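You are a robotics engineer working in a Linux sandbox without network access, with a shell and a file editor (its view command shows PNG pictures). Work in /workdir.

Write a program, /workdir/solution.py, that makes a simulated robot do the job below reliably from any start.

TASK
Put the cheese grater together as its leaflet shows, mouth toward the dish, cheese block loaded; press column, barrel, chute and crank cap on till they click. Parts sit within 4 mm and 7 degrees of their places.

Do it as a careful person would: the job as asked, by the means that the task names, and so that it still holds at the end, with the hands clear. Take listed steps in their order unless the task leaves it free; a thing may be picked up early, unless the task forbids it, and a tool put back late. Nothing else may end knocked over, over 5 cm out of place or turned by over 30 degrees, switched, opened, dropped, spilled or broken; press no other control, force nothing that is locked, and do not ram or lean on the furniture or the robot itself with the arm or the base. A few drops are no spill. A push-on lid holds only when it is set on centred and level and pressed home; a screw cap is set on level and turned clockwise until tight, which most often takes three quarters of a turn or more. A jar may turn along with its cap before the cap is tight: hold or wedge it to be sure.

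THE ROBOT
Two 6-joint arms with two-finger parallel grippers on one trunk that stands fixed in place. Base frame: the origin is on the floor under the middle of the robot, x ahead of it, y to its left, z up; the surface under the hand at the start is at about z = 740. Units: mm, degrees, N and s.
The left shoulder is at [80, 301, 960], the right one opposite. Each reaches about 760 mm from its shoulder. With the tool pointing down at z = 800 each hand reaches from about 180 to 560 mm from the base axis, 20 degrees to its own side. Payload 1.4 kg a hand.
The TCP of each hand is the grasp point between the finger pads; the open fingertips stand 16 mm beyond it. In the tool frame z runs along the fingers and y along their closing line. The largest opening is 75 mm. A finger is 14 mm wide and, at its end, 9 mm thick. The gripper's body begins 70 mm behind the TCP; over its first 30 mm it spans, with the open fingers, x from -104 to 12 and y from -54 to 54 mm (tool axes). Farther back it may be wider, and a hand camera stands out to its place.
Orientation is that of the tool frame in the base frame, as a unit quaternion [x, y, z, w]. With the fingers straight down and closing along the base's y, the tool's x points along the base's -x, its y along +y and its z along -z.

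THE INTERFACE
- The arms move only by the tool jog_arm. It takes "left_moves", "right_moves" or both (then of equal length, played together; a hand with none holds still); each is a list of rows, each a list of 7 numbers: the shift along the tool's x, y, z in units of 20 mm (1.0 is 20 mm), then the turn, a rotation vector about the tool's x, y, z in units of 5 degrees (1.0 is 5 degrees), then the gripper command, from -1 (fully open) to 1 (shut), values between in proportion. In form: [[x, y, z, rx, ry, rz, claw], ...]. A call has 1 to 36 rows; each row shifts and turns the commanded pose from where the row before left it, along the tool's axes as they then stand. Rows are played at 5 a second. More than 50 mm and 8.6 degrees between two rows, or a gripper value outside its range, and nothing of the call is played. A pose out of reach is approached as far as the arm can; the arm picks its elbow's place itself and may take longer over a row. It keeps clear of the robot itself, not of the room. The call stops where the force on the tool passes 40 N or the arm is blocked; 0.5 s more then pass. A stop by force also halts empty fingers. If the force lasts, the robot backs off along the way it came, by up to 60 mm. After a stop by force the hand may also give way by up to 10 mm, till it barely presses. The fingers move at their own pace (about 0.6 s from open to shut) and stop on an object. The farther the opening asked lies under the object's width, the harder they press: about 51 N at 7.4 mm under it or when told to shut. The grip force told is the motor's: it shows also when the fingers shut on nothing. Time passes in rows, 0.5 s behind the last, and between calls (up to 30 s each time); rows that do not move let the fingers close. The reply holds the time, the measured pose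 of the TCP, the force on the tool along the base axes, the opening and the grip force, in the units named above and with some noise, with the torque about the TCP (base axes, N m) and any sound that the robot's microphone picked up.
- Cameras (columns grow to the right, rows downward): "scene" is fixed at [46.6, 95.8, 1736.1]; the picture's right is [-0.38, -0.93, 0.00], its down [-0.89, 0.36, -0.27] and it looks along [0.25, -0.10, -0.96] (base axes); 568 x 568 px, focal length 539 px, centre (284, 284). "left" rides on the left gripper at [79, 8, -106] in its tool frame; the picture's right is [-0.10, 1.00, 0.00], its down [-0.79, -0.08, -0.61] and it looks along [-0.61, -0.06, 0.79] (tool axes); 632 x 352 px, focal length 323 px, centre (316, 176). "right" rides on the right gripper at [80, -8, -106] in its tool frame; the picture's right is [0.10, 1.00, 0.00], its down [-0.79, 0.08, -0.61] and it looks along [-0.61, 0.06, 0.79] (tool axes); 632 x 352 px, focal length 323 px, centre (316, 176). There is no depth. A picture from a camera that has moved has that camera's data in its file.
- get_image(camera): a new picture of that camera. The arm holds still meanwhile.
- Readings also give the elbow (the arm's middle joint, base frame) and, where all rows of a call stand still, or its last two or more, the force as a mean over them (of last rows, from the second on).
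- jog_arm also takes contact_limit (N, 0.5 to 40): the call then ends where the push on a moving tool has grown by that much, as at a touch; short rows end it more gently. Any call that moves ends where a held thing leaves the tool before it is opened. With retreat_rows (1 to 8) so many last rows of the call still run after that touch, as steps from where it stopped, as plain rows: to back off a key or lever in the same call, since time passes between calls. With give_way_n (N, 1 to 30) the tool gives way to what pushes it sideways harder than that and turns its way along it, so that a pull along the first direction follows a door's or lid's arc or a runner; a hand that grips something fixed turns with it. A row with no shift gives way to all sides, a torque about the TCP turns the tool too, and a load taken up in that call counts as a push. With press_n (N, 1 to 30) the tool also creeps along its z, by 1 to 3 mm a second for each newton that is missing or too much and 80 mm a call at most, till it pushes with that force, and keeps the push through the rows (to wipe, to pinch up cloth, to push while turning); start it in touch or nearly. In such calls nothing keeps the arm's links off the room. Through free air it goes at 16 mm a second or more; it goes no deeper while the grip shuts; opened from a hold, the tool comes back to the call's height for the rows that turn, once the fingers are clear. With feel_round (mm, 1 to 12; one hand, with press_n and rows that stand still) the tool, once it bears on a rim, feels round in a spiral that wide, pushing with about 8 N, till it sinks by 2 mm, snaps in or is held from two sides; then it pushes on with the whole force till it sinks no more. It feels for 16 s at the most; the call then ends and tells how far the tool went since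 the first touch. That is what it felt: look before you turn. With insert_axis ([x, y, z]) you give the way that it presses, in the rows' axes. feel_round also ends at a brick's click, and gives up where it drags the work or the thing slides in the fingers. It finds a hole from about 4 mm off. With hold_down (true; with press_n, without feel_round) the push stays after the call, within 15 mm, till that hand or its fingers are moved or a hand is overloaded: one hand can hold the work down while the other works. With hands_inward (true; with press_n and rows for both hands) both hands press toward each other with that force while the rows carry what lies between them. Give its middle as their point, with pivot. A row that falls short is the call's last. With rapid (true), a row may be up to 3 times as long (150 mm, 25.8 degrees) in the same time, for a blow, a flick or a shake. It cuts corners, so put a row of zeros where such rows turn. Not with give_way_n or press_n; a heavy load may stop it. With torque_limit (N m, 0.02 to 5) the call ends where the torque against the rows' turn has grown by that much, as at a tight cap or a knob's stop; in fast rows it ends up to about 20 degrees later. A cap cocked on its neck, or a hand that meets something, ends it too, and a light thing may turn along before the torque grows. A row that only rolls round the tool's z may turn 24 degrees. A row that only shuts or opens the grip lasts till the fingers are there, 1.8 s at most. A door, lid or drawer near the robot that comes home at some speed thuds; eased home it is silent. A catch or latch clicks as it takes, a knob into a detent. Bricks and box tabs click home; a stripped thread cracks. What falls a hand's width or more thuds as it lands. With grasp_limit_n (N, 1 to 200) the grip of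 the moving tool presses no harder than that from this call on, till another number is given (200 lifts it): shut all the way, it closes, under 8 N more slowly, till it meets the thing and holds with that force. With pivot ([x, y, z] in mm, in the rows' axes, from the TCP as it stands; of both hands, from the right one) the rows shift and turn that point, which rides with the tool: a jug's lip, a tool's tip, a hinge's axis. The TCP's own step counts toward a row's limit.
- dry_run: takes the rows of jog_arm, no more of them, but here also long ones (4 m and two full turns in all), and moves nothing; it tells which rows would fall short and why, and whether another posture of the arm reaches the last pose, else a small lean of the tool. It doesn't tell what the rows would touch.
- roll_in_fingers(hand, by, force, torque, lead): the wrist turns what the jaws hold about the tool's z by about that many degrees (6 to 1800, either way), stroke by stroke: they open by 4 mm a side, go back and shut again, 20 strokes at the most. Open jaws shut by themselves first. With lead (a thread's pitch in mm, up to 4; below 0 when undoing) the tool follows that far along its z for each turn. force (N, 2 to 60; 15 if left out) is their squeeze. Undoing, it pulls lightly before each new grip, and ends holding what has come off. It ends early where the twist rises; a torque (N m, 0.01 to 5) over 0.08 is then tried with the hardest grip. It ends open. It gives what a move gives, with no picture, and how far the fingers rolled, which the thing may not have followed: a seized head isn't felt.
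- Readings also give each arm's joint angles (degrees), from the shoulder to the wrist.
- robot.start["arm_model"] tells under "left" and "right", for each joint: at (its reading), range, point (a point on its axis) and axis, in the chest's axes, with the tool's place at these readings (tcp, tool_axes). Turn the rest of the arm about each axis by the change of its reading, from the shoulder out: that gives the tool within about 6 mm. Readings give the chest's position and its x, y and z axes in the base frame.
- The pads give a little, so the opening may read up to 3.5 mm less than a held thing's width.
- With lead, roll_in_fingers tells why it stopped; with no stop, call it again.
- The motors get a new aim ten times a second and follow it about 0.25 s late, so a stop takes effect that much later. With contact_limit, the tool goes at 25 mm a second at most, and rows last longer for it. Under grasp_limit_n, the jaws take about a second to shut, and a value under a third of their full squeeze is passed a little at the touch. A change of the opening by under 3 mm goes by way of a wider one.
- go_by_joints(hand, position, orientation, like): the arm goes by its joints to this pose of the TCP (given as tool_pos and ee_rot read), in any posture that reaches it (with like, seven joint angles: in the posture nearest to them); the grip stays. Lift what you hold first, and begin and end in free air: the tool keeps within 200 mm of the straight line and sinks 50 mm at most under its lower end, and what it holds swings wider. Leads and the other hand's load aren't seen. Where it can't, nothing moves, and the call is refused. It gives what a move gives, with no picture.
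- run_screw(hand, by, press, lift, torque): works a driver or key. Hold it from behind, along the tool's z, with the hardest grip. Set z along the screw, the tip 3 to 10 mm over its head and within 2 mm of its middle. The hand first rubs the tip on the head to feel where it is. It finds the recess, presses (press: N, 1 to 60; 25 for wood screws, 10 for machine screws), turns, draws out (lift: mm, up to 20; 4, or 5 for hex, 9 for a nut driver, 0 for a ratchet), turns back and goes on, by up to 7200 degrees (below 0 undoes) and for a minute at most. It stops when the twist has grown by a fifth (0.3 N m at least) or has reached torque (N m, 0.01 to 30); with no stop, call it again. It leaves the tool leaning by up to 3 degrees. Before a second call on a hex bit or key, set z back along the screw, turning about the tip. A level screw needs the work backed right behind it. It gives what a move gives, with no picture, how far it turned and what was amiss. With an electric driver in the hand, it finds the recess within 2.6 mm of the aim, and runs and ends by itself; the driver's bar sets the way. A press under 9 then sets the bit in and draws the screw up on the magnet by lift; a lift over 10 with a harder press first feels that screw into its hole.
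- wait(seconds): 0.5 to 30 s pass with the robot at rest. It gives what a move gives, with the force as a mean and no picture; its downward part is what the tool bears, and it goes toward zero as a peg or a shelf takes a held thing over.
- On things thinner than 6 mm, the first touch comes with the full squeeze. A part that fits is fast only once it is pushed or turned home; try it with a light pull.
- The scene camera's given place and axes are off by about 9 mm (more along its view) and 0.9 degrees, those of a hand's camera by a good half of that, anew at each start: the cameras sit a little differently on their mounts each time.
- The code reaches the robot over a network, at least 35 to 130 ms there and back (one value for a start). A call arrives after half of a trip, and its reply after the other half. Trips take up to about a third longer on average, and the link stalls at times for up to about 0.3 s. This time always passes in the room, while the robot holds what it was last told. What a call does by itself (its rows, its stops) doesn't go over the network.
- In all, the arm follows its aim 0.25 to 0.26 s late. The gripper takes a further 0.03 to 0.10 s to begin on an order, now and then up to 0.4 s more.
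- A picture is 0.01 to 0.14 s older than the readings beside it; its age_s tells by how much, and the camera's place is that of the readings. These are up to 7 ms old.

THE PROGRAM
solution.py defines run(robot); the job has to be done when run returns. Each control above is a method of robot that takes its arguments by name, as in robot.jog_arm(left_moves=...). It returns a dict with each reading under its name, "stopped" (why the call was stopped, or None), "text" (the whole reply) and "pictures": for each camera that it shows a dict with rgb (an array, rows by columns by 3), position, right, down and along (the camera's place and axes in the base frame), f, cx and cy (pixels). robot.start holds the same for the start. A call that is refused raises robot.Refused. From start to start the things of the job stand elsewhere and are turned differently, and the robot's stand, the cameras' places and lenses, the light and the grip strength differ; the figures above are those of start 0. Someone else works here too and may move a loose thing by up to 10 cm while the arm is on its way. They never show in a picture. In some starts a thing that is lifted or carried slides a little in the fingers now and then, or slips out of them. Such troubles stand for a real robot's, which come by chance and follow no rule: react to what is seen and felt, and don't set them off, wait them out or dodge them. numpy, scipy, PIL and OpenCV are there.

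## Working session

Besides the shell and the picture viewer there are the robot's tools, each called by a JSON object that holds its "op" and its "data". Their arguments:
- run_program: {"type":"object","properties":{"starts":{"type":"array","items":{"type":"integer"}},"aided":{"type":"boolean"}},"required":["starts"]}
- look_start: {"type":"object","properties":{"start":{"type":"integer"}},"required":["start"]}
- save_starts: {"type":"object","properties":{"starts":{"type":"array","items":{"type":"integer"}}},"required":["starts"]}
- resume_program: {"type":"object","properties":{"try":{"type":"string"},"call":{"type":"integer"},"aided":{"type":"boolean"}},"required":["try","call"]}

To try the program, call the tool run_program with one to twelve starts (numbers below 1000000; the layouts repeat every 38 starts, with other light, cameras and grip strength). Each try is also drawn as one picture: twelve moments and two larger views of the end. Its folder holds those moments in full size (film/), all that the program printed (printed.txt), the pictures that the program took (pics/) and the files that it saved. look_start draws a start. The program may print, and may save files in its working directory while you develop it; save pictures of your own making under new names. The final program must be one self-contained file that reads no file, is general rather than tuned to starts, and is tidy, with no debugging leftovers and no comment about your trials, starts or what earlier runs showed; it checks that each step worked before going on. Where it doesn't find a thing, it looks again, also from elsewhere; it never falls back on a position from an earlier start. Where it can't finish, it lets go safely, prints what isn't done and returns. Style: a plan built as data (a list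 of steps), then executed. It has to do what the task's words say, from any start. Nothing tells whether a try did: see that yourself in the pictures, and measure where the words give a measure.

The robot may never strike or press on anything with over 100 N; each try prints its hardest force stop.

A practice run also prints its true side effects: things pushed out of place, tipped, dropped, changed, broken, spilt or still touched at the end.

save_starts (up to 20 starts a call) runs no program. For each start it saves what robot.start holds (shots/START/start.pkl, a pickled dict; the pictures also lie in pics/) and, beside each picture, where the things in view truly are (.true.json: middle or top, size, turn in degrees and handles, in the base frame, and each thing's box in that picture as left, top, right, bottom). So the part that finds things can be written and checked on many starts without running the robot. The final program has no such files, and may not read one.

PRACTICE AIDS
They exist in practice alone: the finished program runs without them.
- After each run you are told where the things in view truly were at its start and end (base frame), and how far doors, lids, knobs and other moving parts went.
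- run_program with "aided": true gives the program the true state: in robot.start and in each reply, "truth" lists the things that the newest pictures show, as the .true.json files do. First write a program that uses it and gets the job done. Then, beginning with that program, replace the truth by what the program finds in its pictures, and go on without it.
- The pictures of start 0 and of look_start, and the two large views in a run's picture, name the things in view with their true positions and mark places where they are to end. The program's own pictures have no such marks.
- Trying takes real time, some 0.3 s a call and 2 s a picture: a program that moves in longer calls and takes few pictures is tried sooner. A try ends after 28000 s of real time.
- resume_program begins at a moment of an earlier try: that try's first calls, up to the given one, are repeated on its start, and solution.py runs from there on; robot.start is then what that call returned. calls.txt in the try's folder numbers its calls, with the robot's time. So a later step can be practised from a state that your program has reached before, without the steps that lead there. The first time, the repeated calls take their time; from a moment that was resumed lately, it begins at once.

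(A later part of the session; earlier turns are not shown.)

View /workdir/view/m0.png

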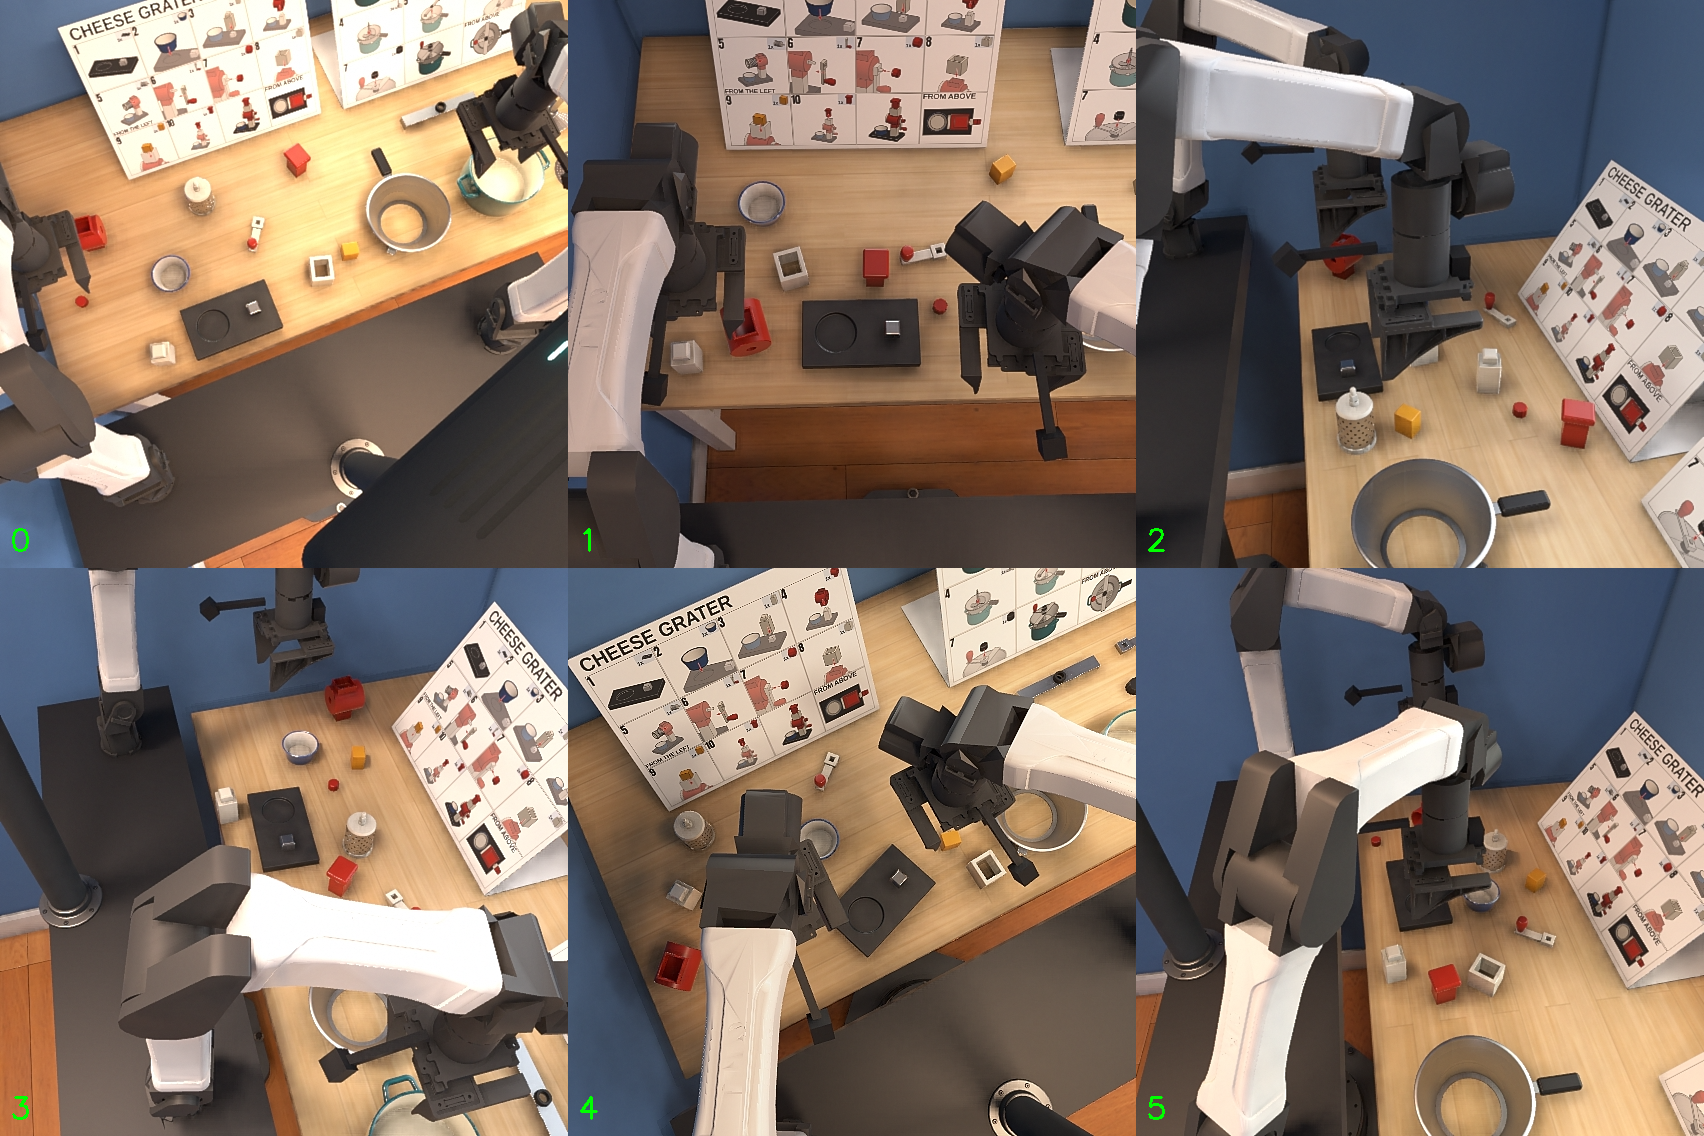

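View /workdir/view/m6.png

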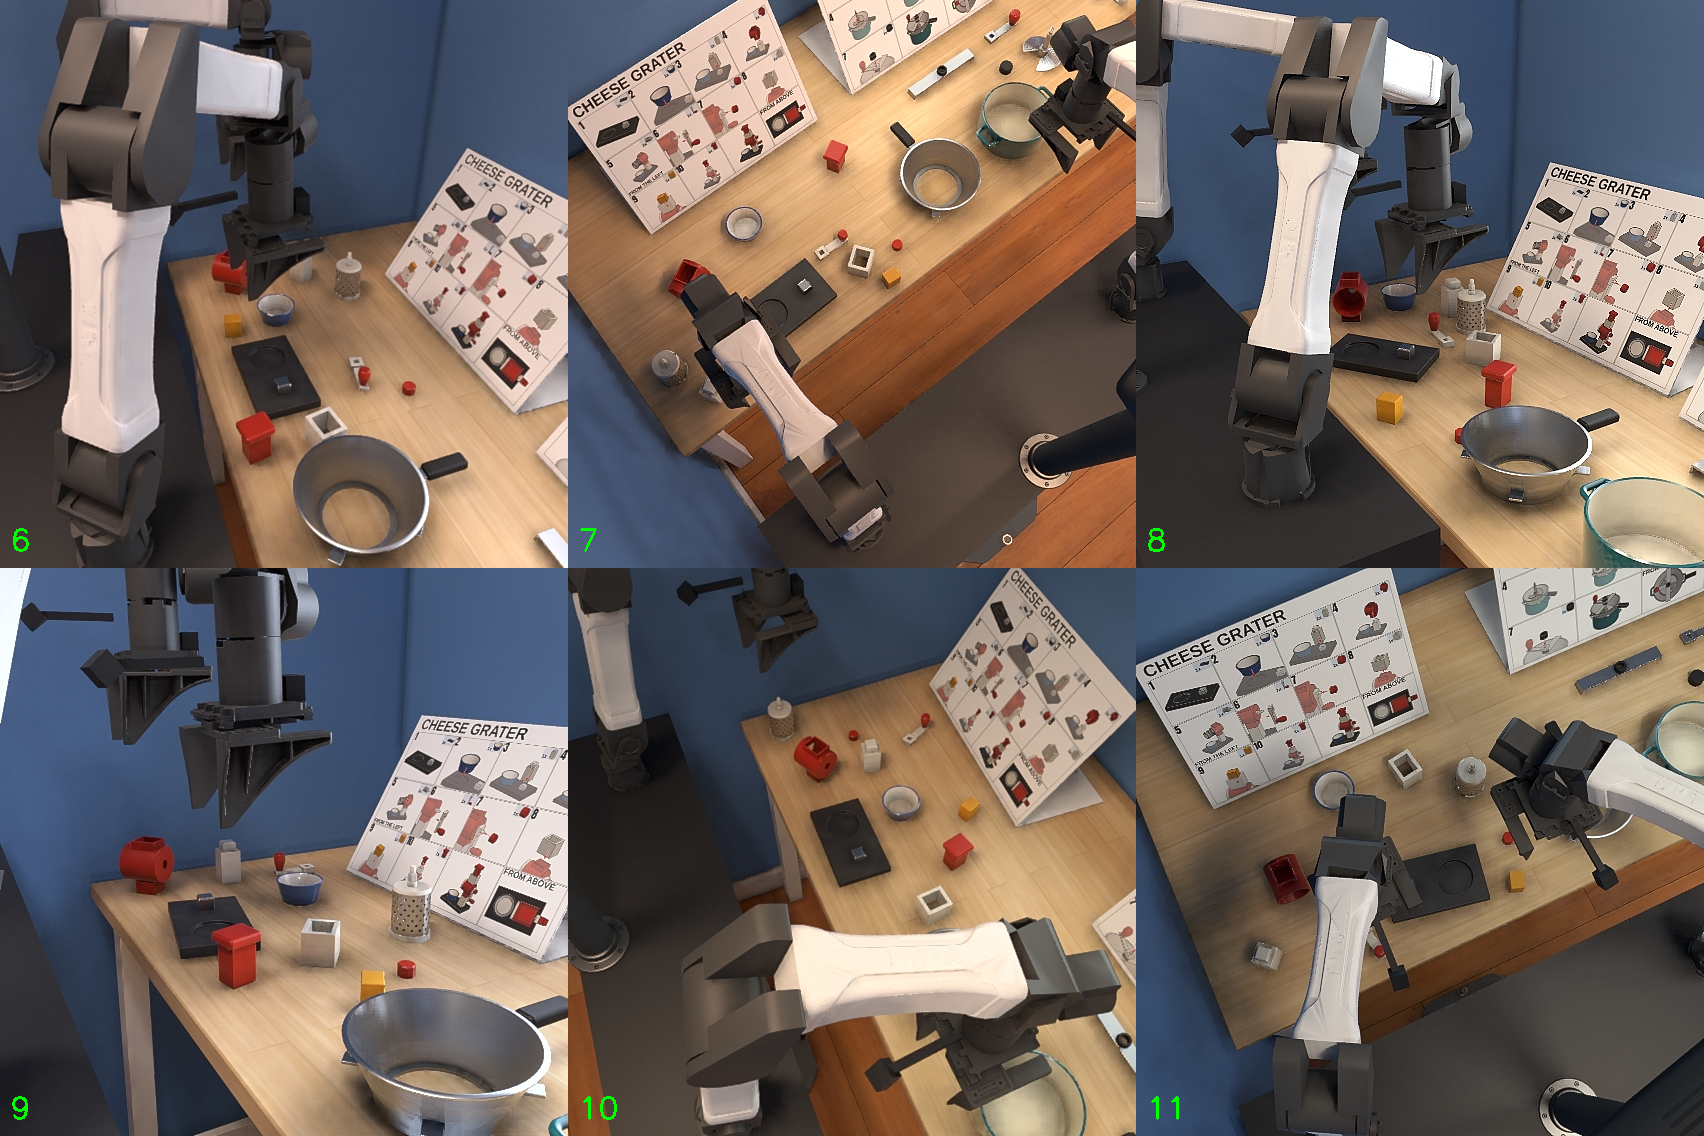

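View /workdir/view/m24.png

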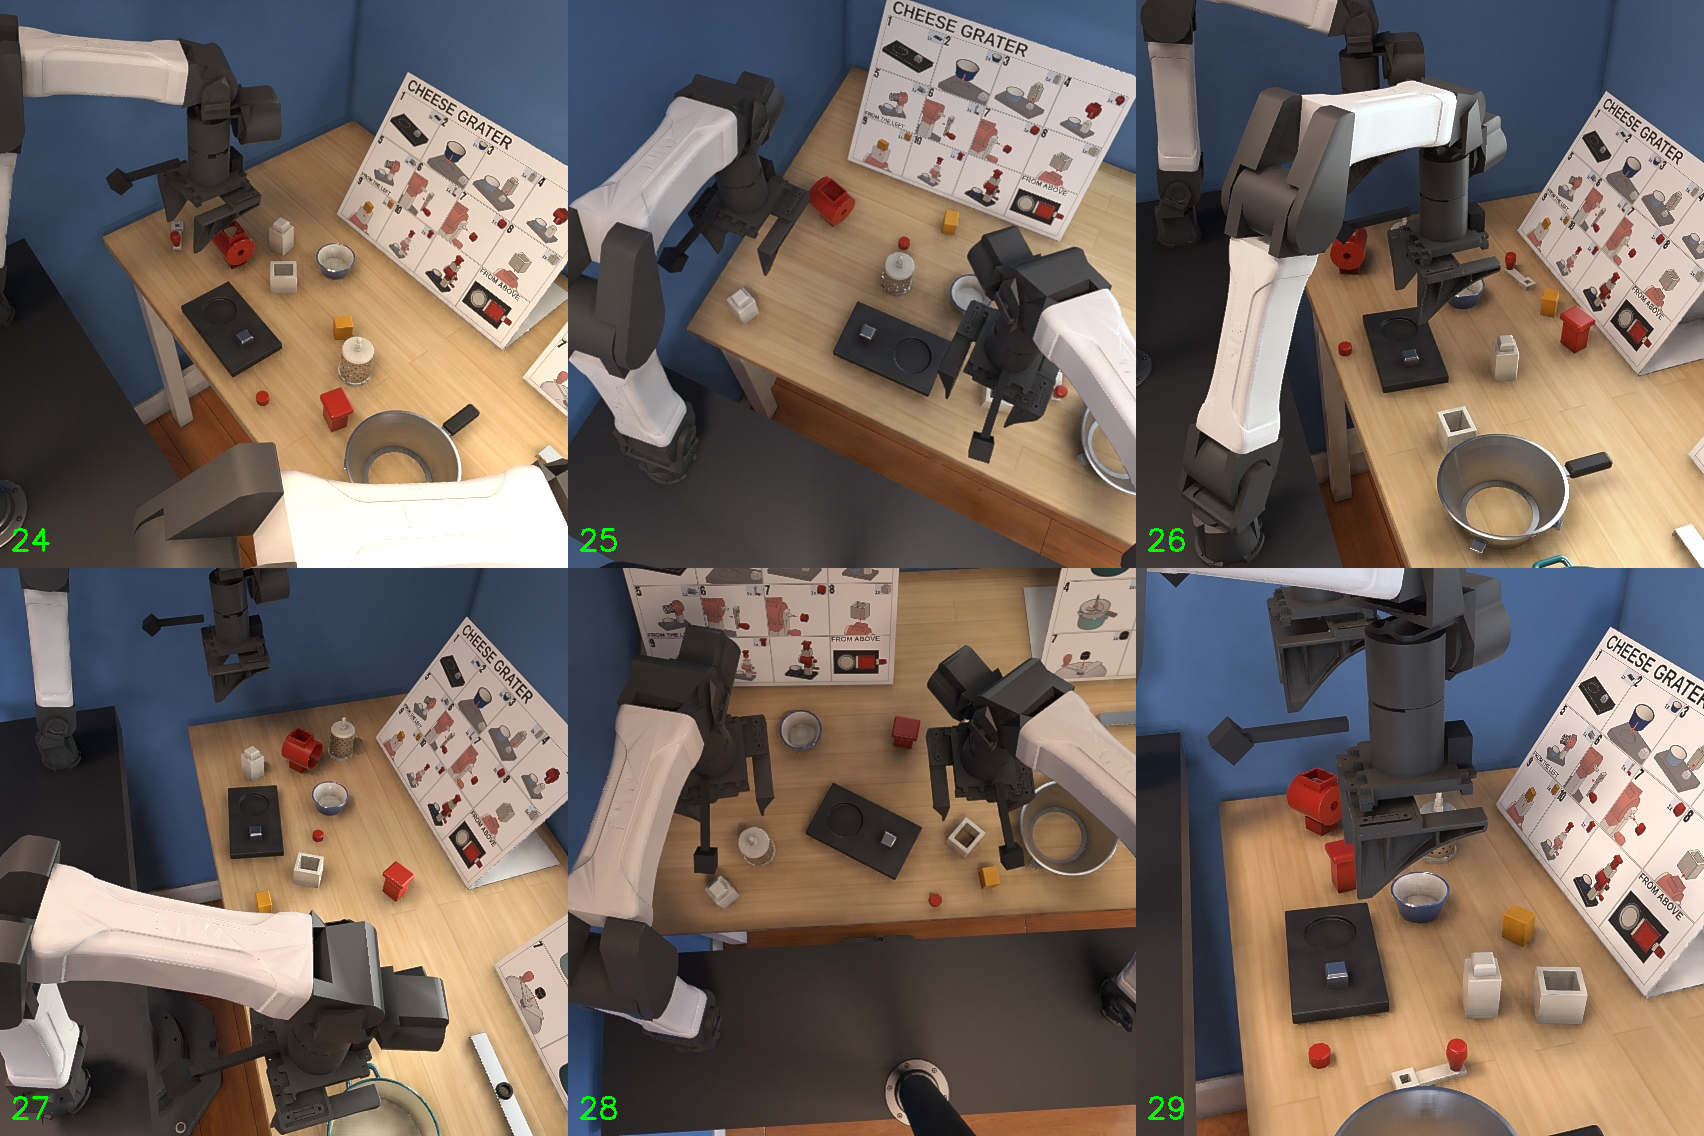

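```bash
cd /workdir; cat > dev/lib0.py <<'E'
import numpy as np, cv2, pickle, time
from scipy.spatial.transform import Rotation as Rot
np.set_printoptions(precision=2, suppress=True, linewidth=200)
def Rz(d): return Rot.from_euler('z',d,degrees=True).as_matrix()
def Ry(d): return Rot.from_euler('y',d,degrees=True).as_matrix()
def Rx(d): return Rot.from_euler('x',d,degrees=True).as_matrix()
DOWN=np.diag([-1.,1,-1])
class Arm:
    def __init__(s,robot,h):
        s.r=robot; s.h=h; s.last=robot.start; s.g=-1
        s.p,s.R=s.read()
    def read(s):
        return np.array(s.last[s.h+'_tool_pos']),Rot.from_quat(s.last[s.h+'_ee_rot']).as_matrix()
    def rows(s,p,R,step=40,astep=8,p0=None,R0=None):
        p0=s.p if p0 is None else p0; R0=s.R if R0 is None else R0
        rv=Rot.from_matrix(R0.T@R).as_rotvec()
        n=int(max(1,np.ceil(np.linalg.norm(p-p0)/step),np.ceil(np.degrees(np.linalg.norm(rv))/astep)))
        out=[]
        for i in range(n):
            Ri=R0@Rot.from_rotvec(rv*i/n).as_matrix()
            out.append([*(Ri.T@(p-p0)/n/20),*(np.degrees(rv)/n/5),s.g])
        return [[float(x) for x in r] for r in out]
    def go(s,p,R=None,step=40,astep=8,**kw):
        p=np.array(p,float); R=s.R if R is None else R
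        rows=s.rows(p,R,step,astep)
        for i in range(0,len(rows),36):
            s.last=s.r.jog_arm(**{s.h+'_moves':rows[i:i+36]},**kw)
        s.p,s.R=p,R
        s.show()
        return s.last
    def show(s):
        mp,mR=s.read()
        print(s.h,'t',s.last['time_s'],'cmd',s.p,'err',mp-s.p,'rot',np.degrees(Rot.from_matrix(mR@s.R.T).as_rotvec()),'F',s.last[s.h+'_contact_force'],'q',s.last[s.h+'_joint angles'],'gap',s.last[s.h+'_finger_gap'],s.last['stopped'])
E
cat dev/lib0.py > solution.py; cat >> solution.py <<'E'
def run(robot):
    L=Arm(robot,'left')
    print(robot.start.keys())
    log=[]
    def pic(c='left'):
        r=robot.get_image(camera=c); log.append(r); return r
    r=L.go([400,250,980],DOWN); print(r['text']); print(r.keys(), r['pictures'].keys())
    r=pic(); print(r['text']); print(r.keys()); print(r.get('truth'))
    for y in [330,250,170,90]:
        for z,x in [(1000,640),(900,600)]:
            L.go([x,y,z],Ry(-25)@DOWN); pic()
    L.go([450,200,1000],DOWN)
    pickle.dump(log,open('log.pkl','wb'))
E
```

```text
(no output)
```

{"op": "run_program", "data": {"starts": [0], "aided": true}}

```text
start 0: the program ran to its end; ended at 14 s after 19 calls; force stops 0; side effects: none; picture: runs/004_start0/film.png
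truly, at the start (base frame, mm): grater foot middle [272.0, 101.0, 758.0], turned -90.0 degrees; cheese dish middle [391.0, 176.0, 757.0], turned 102.0 degrees; grater drum middle [517.0, 74.0, 788.0], turned -111.0 degrees; grater crank middle [414.0, -1.0, 759.0], turned 148.0 degrees; cheese block middle [311.0, -155.0, 758.0], turned 77.0 degrees; cheese pusher middle [517.0, -130.0, 771.0], turned 15.0 degrees; grater column middle [254.0, 239.0, 774.0], turned 165.0 degrees; grater barrel middle [518.0, 299.0, 783.0], turned -96.0 degrees; crank cap middle [410.0, 351.0, 747.0], turned 65.0 degrees; feed chute middle [293.0, -88.0, 761.0], turned 164.0 degrees; cast iron pot middle [335.0, -485.0, 778.0], turned -90.0 degrees; mill hopper middle [365.0, -280.0, 770.0], turned 0.0 degrees; cross bar middle [530.0, -460.0, 751.0], turned -180.0 degrees; sieve disc middle [300.0, -665.0, 751.0], turned 90.0 degrees; mill paddle middle [435.0, -670.0, 786.0], turned 120.0 degrees; mill crank middle [535.0, -641.0, 760.0], turned -90.0 degrees
truly, at the end (base frame, mm): grater foot middle [272.0, 101.0, 758.0], turned -90.0 degrees; cheese dish middle [391.0, 176.0, 757.0], turned 102.0 degrees; grater drum middle [570.0, 123.0, 788.0], turned -113.0 degrees; grater crank middle [414.0, -1.0, 759.0], turned 148.0 degrees; cheese block middle [311.0, -155.0, 758.0], turned 77.0 degrees; cheese pusher middle [517.0, -130.0, 771.0], turned 15.0 degrees; grater column middle [254.0, 239.0, 774.0], turned 165.0 degrees; grater barrel middle [518.0, 299.0, 783.0], turned -96.0 degrees; feed chute middle [293.0, -88.0, 761.0], turned 164.0 degrees; cast iron pot middle [335.0, -485.0, 778.0], turned -90.0 degrees; mill hopper middle [365.0, -280.0, 770.0], turned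 0.0 degrees; cross bar middle [530.0, -460.0, 751.0], turned -180.0 degrees; sieve disc middle [300.0, -665.0, 751.0], turned 90.0 degrees; mill paddle middle [435.0, -670.0, 786.0], turned 120.0 degrees; mill crank middle [535.0, -641.0, 760.0], turned -90.0 degrees; bean mill leaflet middle [704.0, -485.0, 873.0], turned -90.0 degrees
w': 65.0, 'tilt': 0, 'foot_top_z': [740.0, 755.0]}, {'name': 'feed chute', 'centre': [293.0, -88.0, 761.0], 'size': [47.0, 41.0, 43.0], 'yaw': 164.0, 'tilt': 0, 'foot_top_z': [740.0, 783.0]}, {'name': 'cast iron pot', 'centre': [335.0, -485.0, 778.0], 'size': [192.0, 138.0, 75.0], 'yaw': -90.0, 'tilt': 0, 'foot_top_z': [740.0, 815.0]}, {'name': 'mill hopper', 'centre': [365.0, -280.0, 770.0], 'size': [227.0, 158.0, 61.0], 'yaw': 0.0, 'tilt': 0, 'foot_top_z': [740.0, 801.0]}, {'name': 'cross bar', 'centre': [530.0, -460.0, 751.0], 'size': [24.0, 171.0, 23.0], 'yaw': -180.0, 'tilt': 0, 'foot_top_z': [740.0, 763.0]}, {'name': 'sieve disc', 'centre': [300.0, -665.0, 751.0], 'size': [96.0, 96.0, 22.0], 'yaw': 90.0, 'tilt': 0, 'foot_top_z': [740.0, 762.0]}, {'name': 'mill paddle', 'centre': [435.0, -670.0, 786.0], 'size': [90.0, 90.0, 92.0], 'yaw': 120.0, 'tilt': 0, 'foot_top_z': [740.0, 832.0]}, {'name': 'mill crank', 'centre': [535.0, -641.0, 760.0], 'size': [86.0, 25.0, 40.0], 'yaw': -90.0, 'tilt': 0, 'foot_top_z': [740.0, 780.0]}]
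left t 2.8 cmd [ 640.  330. 1000.] err [-112.3  -38.5   -6.1] rot [-0.42 10.41  0.85] F [-4.9, 0.3, -2.6] q [0.9, 49.9, 0.0, 28.6, 86.9, 90.2, 1.8] gap 75.1 None
left t 4.0 cmd [600. 330. 900.] err [-146.2  -38.3   -1.9] rot [-0.24 14.67  0.54] F [4.4, -0.4, 0.2] q [1.1, 28.8, 0.0, 86.2, 54.8, 90.2, 1.7] gap 75.1 None
left t 5.7 cmd [ 640.  250. 1000.] err [-116.9  -38.1   -9. ] rot [-0.52 10.41 -0.82] F [-2.2, 0.6, 0.9] q [10.5, 51.4, 0.0, 26.6, 87.6, 91.9, 9.6] gap 75.1 None
left t 7.0 cmd [600. 250. 900.] err [-150.2  -33.7   -7.3] rot [ 0.2  14.56 -0.9 ] F [4.9, -0.6, -0.2] q [11.8, 29.9, 0.0, 85.7, 54.2, 92.0, 10.8] gap 75.1 None
left t 8.5 cmd [ 640.  170. 1000.] err [-121.   -29.8  -28.7] rot [-0.95 10.29 -1.03] F [-2.0, 0.7, -1.1] q [18.9, 55.8, 0.0, 23.1, 86.9, 93.6, 17.5] gap 75.1 None
left t 9.8 cmd [600. 170. 900.] err [-158.6  -22.9  -21. ] rot [ 0.67 14.44 -0.91] F [4.3, -1.8, 0.0] q [21.4, 33.4, 0.0, 83.3, 53.6, 94.1, 20.1] gap 75.1 None
left t 11.2 cmd [ 640.   90. 1000.] err [-138.8  -10.3  -48.7] rot [-0.47 11.22 -1.05] F [3.5, -1.3, -0.7] q [26.2, 59.9, 0.0, 19.8, 87.6, 95.3, 24.8] gap 75.1 None
left t 12.5 cmd [600.  90. 900.] err [-170.4   -4.2  -38.6] rot [ 1.15 13.86 -0.92] F [4.5, -2.8, -1.7] q [29.7, 37.9, 0.0, 80.1, 52.7, 96.2, 28.1] gap 75.1 None
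left t 14.3 cmd [ 450.  200. 1000.] err [-130.1   -9.3  -15.3] rot [0.34 9.4  0.57] F [3.8, -0.6, 1.9] q [18.4, 19.4, 0.0, 83.1, 86.6, 87.4, 18.8] gap 75.1 None
```

```bash
cd /workdir; ls runs/004_start0 runs/004_start0/*/; cut -c1-400 runs/004_start0/printed.txt | head -60; cat runs/004_start0/calls.txt | cut -c1-300 | head
```

```text
runs/004_start0:
calls.txt
film
film.png
log.pkl
pics
printed.txt
solution.py

runs/004_start0/film/:
00_0s.png
01_0s.png
02_6s.png
03_6s.png
04_6s.png
05_6s.png
06_11s.png
07_11s.png
08_11s.png
09_11s.png
10_14s.png
11_14s.png

runs/004_start0/pics/:
000_left.json
000_left.png
000_right.json
000_right.png
000_scene.json
000_scene.png
002_left.json
002_left.png
004_left.json
004_left.png
006_left.json
006_left.png
009_left.json
009_left.png
011_left.json
011_left.png
013_left.json
013_left.png
015_left.json
015_left.png
018_left.json
018_left.png
020_left.json
020_left.png
dict_keys(['stopped', 'text', 'time_s', 'left_tool_pos', 'left_ee_rot', 'left_contact_force', 'left_wrist_torque', 'left_finger_gap', 'left_grasp_force', 'left_joint angles', 'left_elbow', 'right_tool_pos', 'right_ee_rot', 'right_contact_force', 'right_wrist_torque', 'right_finger_gap', 'right_grasp_force', 'right_joint angles', 'right_elbow', 'chest position', 'chest axes', 'truth', 'pictures', '
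left t 1.3 cmd [400. 250. 980.] err [ 2.7 -0.8  0.5] rot [ 0.   -0.8  -1.26] F [-4.2, 0.1, -2.6] q [7.6, 25.9, 0.0, 72.3, 80.9, 90.1, 6.4] gap 75.1 None
time_s: 1.3
left_tool_pos: [402.7, 249.2, 980.5]
left_ee_rot: [0.011, 1.0, 0.0, 0.007]
left_contact_force: [-4.2, 0.1, -2.6]
left_wrist_torque: [-0.02, -0.05, 0.0]
left_finger_gap: 75.1
left_grasp_force: 0.1
left_joint angles: [7.6, 25.9, 0.0, 72.3, 80.9, 90.1, 6.4]
left_elbow: [193.9, 279.9, 1194.3]
right_tool_pos: [301.2, -388.5, 960.3]
right_ee_rot: [0.006, 1.0, -0.003, -0.006]
right_contact_force: [0.2, 0.1, -0.2]
right_wrist_torque: [-0.03, 0.02, 0.01]
right_finger_gap: 75.0
right_grasp_force: 0.1
right_joint angles: [-17.0, 6.4, 0.0, 102.4, 71.7, 90.6, -16.3]
right_elbow: [106.6, -315.0, 1222.0]
left joints allow a turn about the tool's z of: [130.0, -110.0]
chest position: [0.1, -0.1, 959.9]
chest axes: [[1.0, 0.0, 0.0], [0.0, 1.0, 0.0], [0.0, 0.0, 1.0]]
dict_keys(['stopped', 'text', 'time_s', 'left_tool_pos', 'left_ee_rot', 'left_contact_force', 'left_wrist_torque', 'left_finger_gap', 'left_grasp_force', 'left_joint angles', 'left_elbow', 'right_tool_pos', 'right_ee_rot', 'right_contact_force', 'right_wrist_torque', 'right_finger_gap', 'right_grasp_force', 'right_joint angles', 'right_elbow', "left joints allow a turn about the tool's z of", 'che
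taken
dict_keys(['stopped', 'text', 'taken', 'truth', 'pictures'])
[{'name': 'grater foot', 'centre': [272.0, 101.0, 758.0], 'size': [170.0, 100.0, 36.0], 'yaw': -90.0, 'tilt': 0, 'foot_top_z': [740.0, 776.0]}, {'name': 'cheese dish', 'centre': [391.0, 176.0, 757.0], 'size': [72.0, 70.0, 35.0], 'yaw': 102.0, 'tilt': 0, 'foot_top_z': [740.0, 775.0]}, {'name': 'grater drum', 'centre': [517.0, 74.0, 788.0], 'size': [54.0, 54.0, 96.0], 'yaw': -111.0, 'tilt': 0, 'foot
left t 2.8 cmd [ 640.  330. 1000.] err [-112.3  -38.5   -6.1] rot [-0.42 10.41  0.85] F [-4.9, 0.3, -2.6] q [0.9, 49.9, 0.0, 28.6, 86.9, 90.2, 1.8] gap 75.1 None
left t 4.0 cmd [600. 330. 900.] err [-146.2  -38.3   -1.9] rot [-0.24 14.67  0.54] F [4.4, -0.4, 0.2] q [1.1, 28.8, 0.0, 86.2, 54.8, 90.2, 1.7] gap 75.1 None
left t 5.7 cmd [ 640.  250. 1000.] err [-116.9  -38.1   -9. ] rot [-0.52 10.41 -0.82] F [-2.2, 0.6, 0.9] q [10.5, 51.4, 0.0, 26.6, 87.6, 91.9, 9.6] gap 75.1 None
left t 7.0 cmd [600. 250. 900.] err [-150.2  -33.7   -7.3] rot [ 0.2  14.56 -0.9 ] F [4.9, -0.6, -0.2] q [11.8, 29.9, 0.0, 85.7, 54.2, 92.0, 10.8] gap 75.1 None
left t 8.5 cmd [ 640.  170. 1000.] err [-121.   -29.8  -28.7] rot [-0.95 10.29 -1.03] F [-2.0, 0.7, -1.1] q [18.9, 55.8, 0.0, 23.1, 86.9, 93.6, 17.5] gap 75.1 None
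left t 9.8 cmd [600. 170. 900.] err [-158.6  -22.9  -21. ] rot [ 0.67 14.44 -0.91] F [4.3, -1.8, 0.0] q [21.4, 33.4, 0.0, 83.3, 53.6, 94.1, 20.1] gap 75.1 None
left t 11.2 cmd [ 640.   90. 1000.] err [-138.8  -10.3  -48.7] rot [-0.47 11.22 -1.05] F [3.5, -1.3, -0.7] q [26.2, 59.9, 0.0, 19.8, 87.6, 95.3, 24.8] gap 75.1 None
left t 12.5 cmd [600.  90. 900.] err [-170.4   -4.2  -38.6] rot [ 1.15 13.86 -0.92] F [4.5, -2.8, -1.7] q [29.7, 37.9, 0.0, 80.1, 52.7, 96.2, 28.1] gap 75.1 None
left t 14.3 cmd [ 450.  200. 1000.] err [-130.1   -9.3  -15.3] rot [0.34 9.4  0.57] F [3.8, -0.6, 1.9] q [18.4, 19.4, 0.0, 83.1, 86.6, 87.4, 18.8] gap 75.1 None
1 1.3 s jog_arm
2 1.4 s get_image
3 2.8 s jog_arm
4 2.8 s get_image
5 4.0 s jog_arm
6 4.1 s get_image
7 5.7 s jog_arm
8 5.8 s get_image
9 7.0 s jog_arm
10 7.0 s get_image
```

View /workdir/runs/004_start0/film.png

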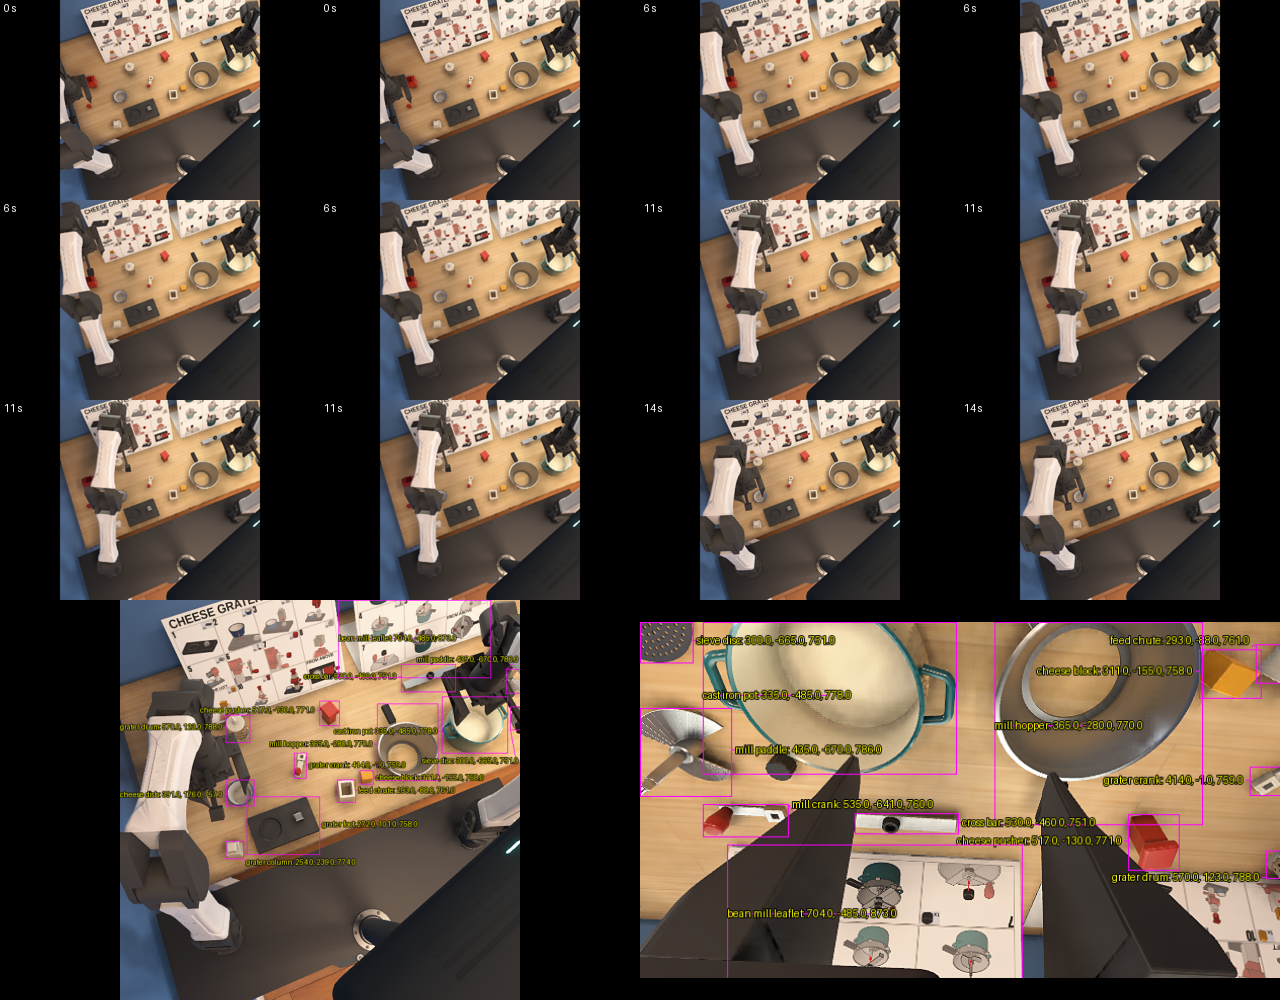

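```bash
cd /workdir; python3 -c "
import cv2,numpy as np
ims=[cv2.imread(f'runs/004_start0/pics/{n}_left.png')[::-1,::-1] for n in ['004','009','013','018','015','020']]
cv2.imwrite('view/a.png',np.vstack([np.hstack(ims[i:i+2]) for i in (0,2,4)]))"
```

```text
(no output)
```

View /workdir/view/a.png

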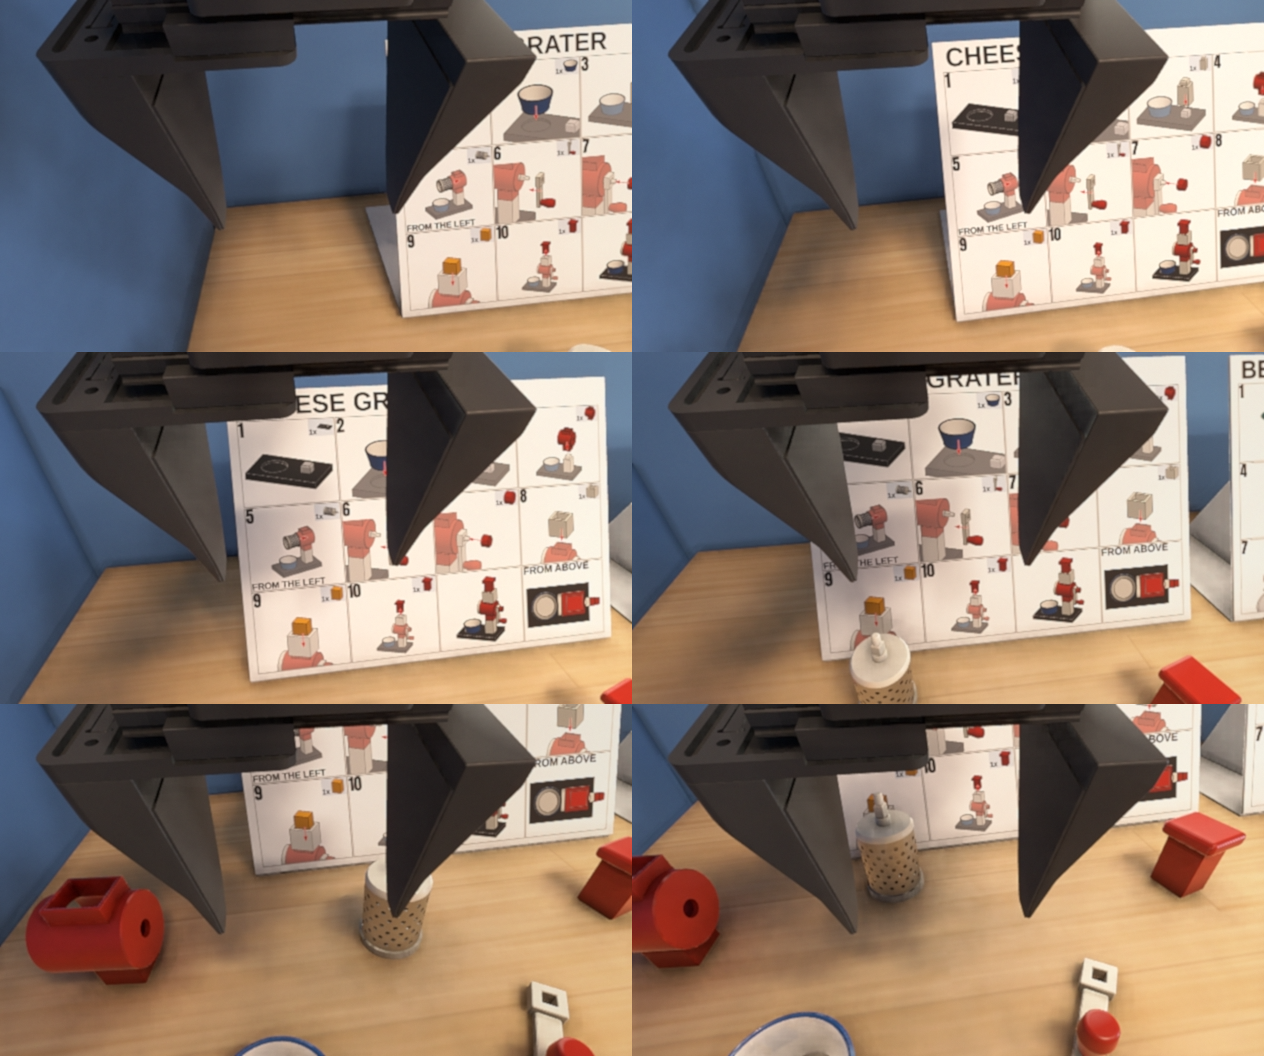

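```bash
cd /workdir; cat > dev/kin0.py <<'E'
import pickle, numpy as np
from scipy.spatial.transform import Rotation as Rot
np.set_printoptions(precision=2, suppress=True, linewidth=200)
for s in [0,1,2,9,20]:
  d=pickle.load(open(f'shots/{s}/start.pkl','rb'))
  for h in ['left','right']:
    m=d['arm_model'][h]
    idx=[0,1,3,4,5,6]
    at=np.array(m['at'])[idx]; P=np.array(m['point'])[idx]; A=np.array(m['axis'])[idx]
    tcp=np.array(m['tcp']); R=np.array(m['tool_axes'])
    # move to the zero configuration
    T=np.eye(4); Ps=[];As=[]
    for i in range(6):
        p=T[:3,:3]@P[i]+T[:3,3]; a=T[:3,:3]@A[i]; Ps.append(p); As.append(a)
        r=Rot.from_rotvec(a/np.linalg.norm(a)*np.radians(-at[i])).as_matrix()
        M=np.eye(4); M[:3,:3]=r; M[:3,3]=p-r@p
        T=M@T
    print(s,h,np.array(Ps).round(1).tolist()); print('   ',np.array(As).round(3).tolist()); print('   ',T[:3,:3]@tcp+T[:3,3], (T[:3,:3]@R.T).round(3).tolist(), m['range'] if s==0 else '')
    print('   ', np.abs(Rot.from_quat(d[h+'_ee_rot']).as_matrix()-R.T).max(), d['chest axes'])
E
python3 dev/kin0.py
```

```text
0 left [[60.0, 300.0, -40.9], [80.0, 300.0, 0.0], [80.0, 300.0, 264.0], [20.1, 300.0, 509.0], [-19.4, 300.0, 582.9], [20.0, 264.7, 582.9]]
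    [[0.0, 0.0, -1.0], [0.0, 1.0, 0.0], [0.0, 1.0, 0.0], [0.0, 1.0, -0.0], [-1.0, 0.0, 0.0], [0.0, 1.0, -0.0]]
    [ 64.09 133.69 582.89] [[1.0, 0.0, -0.0], [-0.0, 0.0, -1.0], [-0.0, 1.0, 0.0]] [[-148.0, 173.0], [-88.0, 118.0], [0.0, 0.0], [2.0, 175.0], [-88.0, 88.0], [2.0, 178.0], [-118.0, 118.0]]
    0.0014295985200739984 [[1.0, 0.0004, 0.0], [-0.0004, 1.0, 0.0], [0.0, 0.0, 1.0]]
0 right [[60.0, -300.0, -40.9], [80.0, -300.0, 0.0], [80.0, -300.0, 264.0], [19.9, -300.0, 509.0], [-19.6, -300.0, 583.0], [19.9, -264.7, 583.1]]
    [[0.0, 0.0, 1.0], [-0.0, 1.0, 0.0], [-0.0, 1.0, -0.0], [-0.0, 1.0, -0.0], [1.0, 0.0, 0.0], [-0.0, 1.0, 0.0]]
    [  63.86 -133.71  583.07] [[1.0, 0.0, -0.0], [0.0, 0.0, 1.0], [0.0, -1.0, 0.0]] [[-148.0, 173.0], [-88.0, 118.0], [0.0, 0.0], [2.0, 175.0], [-88.0, 88.0], [2.0, 178.0], [-118.0, 118.0]]
    0.0014604157708960359 [[1.0, 0.0004, 0.0], [-0.0004, 1.0, 0.0], [0.0, 0.0, 1.0]]
1 left [[60.0, 300.0, -40.9], [80.0, 300.0, 0.0], [80.0, 300.0, 264.0], [20.0, 300.0, 509.1], [-19.4, 300.0, 583.1], [20.0, 264.7, 583.1]]
    [[0.0, 0.0, -1.0], [0.0, 1.0, 0.0], [0.0, 1.0, -0.0], [0.0, 1.0, -0.0], [-1.0, 0.0, 0.0], [0.0, 1.0, 0.0]]
    [ 64.03 133.72 583.03] [[1.0, 0.0, -0.0], [-0.0, -0.0, -1.0], [-0.0, 1.0, -0.0]] 
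    0.00046960151992400494 [[1.0, 0.0004, 0.0], [-0.0004, 1.0, 0.0], [0.0, 0.0, 1.0]]
1 right [[60.0, -300.0, -40.9], [80.0, -300.0, 0.0], [80.0, -300.0, 264.0], [20.0, -300.0, 509.0], [-19.5, -300.0, 583.0], [20.0, -264.7, 583.0]]
    [[0.0, 0.0, 1.0], [0.0, 1.0, 0.0], [0.0, 1.0, -0.0], [0.0, 1.0, -0.0], [1.0, -0.0, -0.0], [0.0, 1.0, -0.0]]
    [  63.94 -133.7   583.01] [[1.0, -0.0, 0.0], [-0.0, -0.0, 1.0], [-0.0, -1.0, -0.0]] 
    0.0007597020148992564 [[1.0, 0.0004, 0.0], [-0.0004, 1.0, 0.0], [0.0, 0.0, 1.0]]
2 left [[60.0, 300.0, -40.9], [80.0, 300.0, 0.0], [80.1, 299.9, 264.0], [20.0, 299.9, 508.9], [-19.5, 299.9, 583.0], [20.0, 264.7, 583.0]]
    [[0.0, 0.0, -1.0], [-0.0, 1.0, 0.0], [-0.0, 1.0, 0.0], [-0.0, 1.0, -0.0], [-1.0, -0.0, -0.0], [-0.0, 1.0, 0.0]]
    [ 63.99 133.66 583.05] [[1.0, -0.0, 0.0], [0.0, 0.0, -1.0], [0.0, 1.0, -0.0]] 
    0.00045991768345729446 [[1.0, 0.0, 0.0], [0.0, 1.0, 0.0], [0.0, 0.0, 1.0]]
2 right [[60.0, -300.0, -40.9], [80.0, -300.0, -0.0], [80.0, -300.0, 264.0], [20.0, -299.9, 509.1], [-19.4, -299.9, 583.0], [20.1, -264.6, 583.1]]
    [[0.0, 0.0, 1.0], [0.0, 1.0, 0.0], [0.0, 1.0, -0.0], [0.0, 1.0, 0.0], [1.0, -0.0, 0.0], [0.0, 1.0, 0.0]]
    [  64.11 -133.62  583.08] [[1.0, 0.0, 0.0], [-0.0, 0.0, 1.0], [0.0, -1.0, 0.0]] 
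    0.0016243270025928947 [[1.0, 0.0, 0.0], [0.0, 1.0, 0.0], [0.0, 0.0, 1.0]]
9 left [[60.0, 300.0, -40.9], [80.0, 300.0, 0.0], [80.0, 300.0, 264.0], [20.0, 300.0, 508.9], [-19.5, 300.0, 583.0], [19.9, 264.7, 582.9]]
    [[0.0, 0.0, -1.0], [-0.0, 1.0, 0.0], [-0.0, 1.0, -0.0], [-0.0, 1.0, 0.0], [-1.0, -0.0, -0.0], [-0.0, 1.0, -0.0]]
    [ 63.91 133.72 582.97] [[1.0, -0.0, 0.0], [0.0, -0.0, -1.0], [0.0, 1.0, 0.0]] 
    0.0012103355659062332 [[1.0, 0.0004, 0.0], [-0.0004, 1.0, 0.0], [0.0, 0.0, 1.0]]
9 right [[60.0, -300.0, -40.9], [80.0, -300.0, 0.0], [80.0, -300.0, 264.0], [20.0, -299.9, 508.9], [-19.5, -300.1, 583.0], [19.9, -264.8, 582.9]]
    [[0.0, 0.0, 1.0], [-0.0, 1.0, 0.0], [-0.0, 1.0, 0.0], [-0.0, 1.0, 0.0], [1.0, 0.0, 0.0], [-0.0, 1.0, 0.0]]
    [  63.97 -133.77  583.  ] [[1.0, -0.0, -0.0], [0.0, 0.0, 1.0], [0.0, -1.0, 0.0]] 
    0.0007203590838412242 [[1.0, 0.0004, 0.0], [-0.0004, 1.0, 0.0], [0.0, 0.0, 1.0]]
20 left [[60.0, 300.0, -40.9], [80.0, 300.0, 0.0], [80.1, 300.0, 264.0], [20.0, 299.9, 508.9], [-19.5, 300.0, 582.9], [20.0, 264.7, 582.9]]
    [[0.0, 0.0, -1.0], [-0.0, 1.0, 0.0], [-0.0, 1.0, -0.0], [-0.0, 1.0, 0.0], [-1.0, -0.0, 0.0], [-0.0, 1.0, -0.0]]
    [ 63.96 133.72 582.91] [[1.0, -0.0, 0.0], [0.0, 0.0, -1.0], [0.0, 1.0, 0.0]] 
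    0.0012162874136531065 [[1.0, 0.0, 0.0], [0.0, 1.0, 0.0], [0.0, 0.0, 1.0]]
20 right [[60.0, -300.0, -40.9], [80.0, -300.0, 0.0], [80.0, -300.0, 264.0], [20.0, -300.0, 509.0], [-19.4, -300.0, 583.1], [20.0, -264.7, 583.0]]
    [[0.0, 0.0, 1.0], [-0.0, 1.0, 0.0], [-0.0, 1.0, -0.0], [-0.0, 1.0, 0.0], [1.0, 0.0, 0.0], [0.0, 1.0, -0.0]]
    [  64.04 -133.7   583.08] [[1.0, 0.0, 0.0], [-0.0, 0.0, 1.0], [-0.0, -1.0, -0.0]] 
    0.0010644901660998678 [[1.0, 0.0, 0.0], [0.0, 1.0, 0.0], [0.0, 0.0, 1.0]]
```

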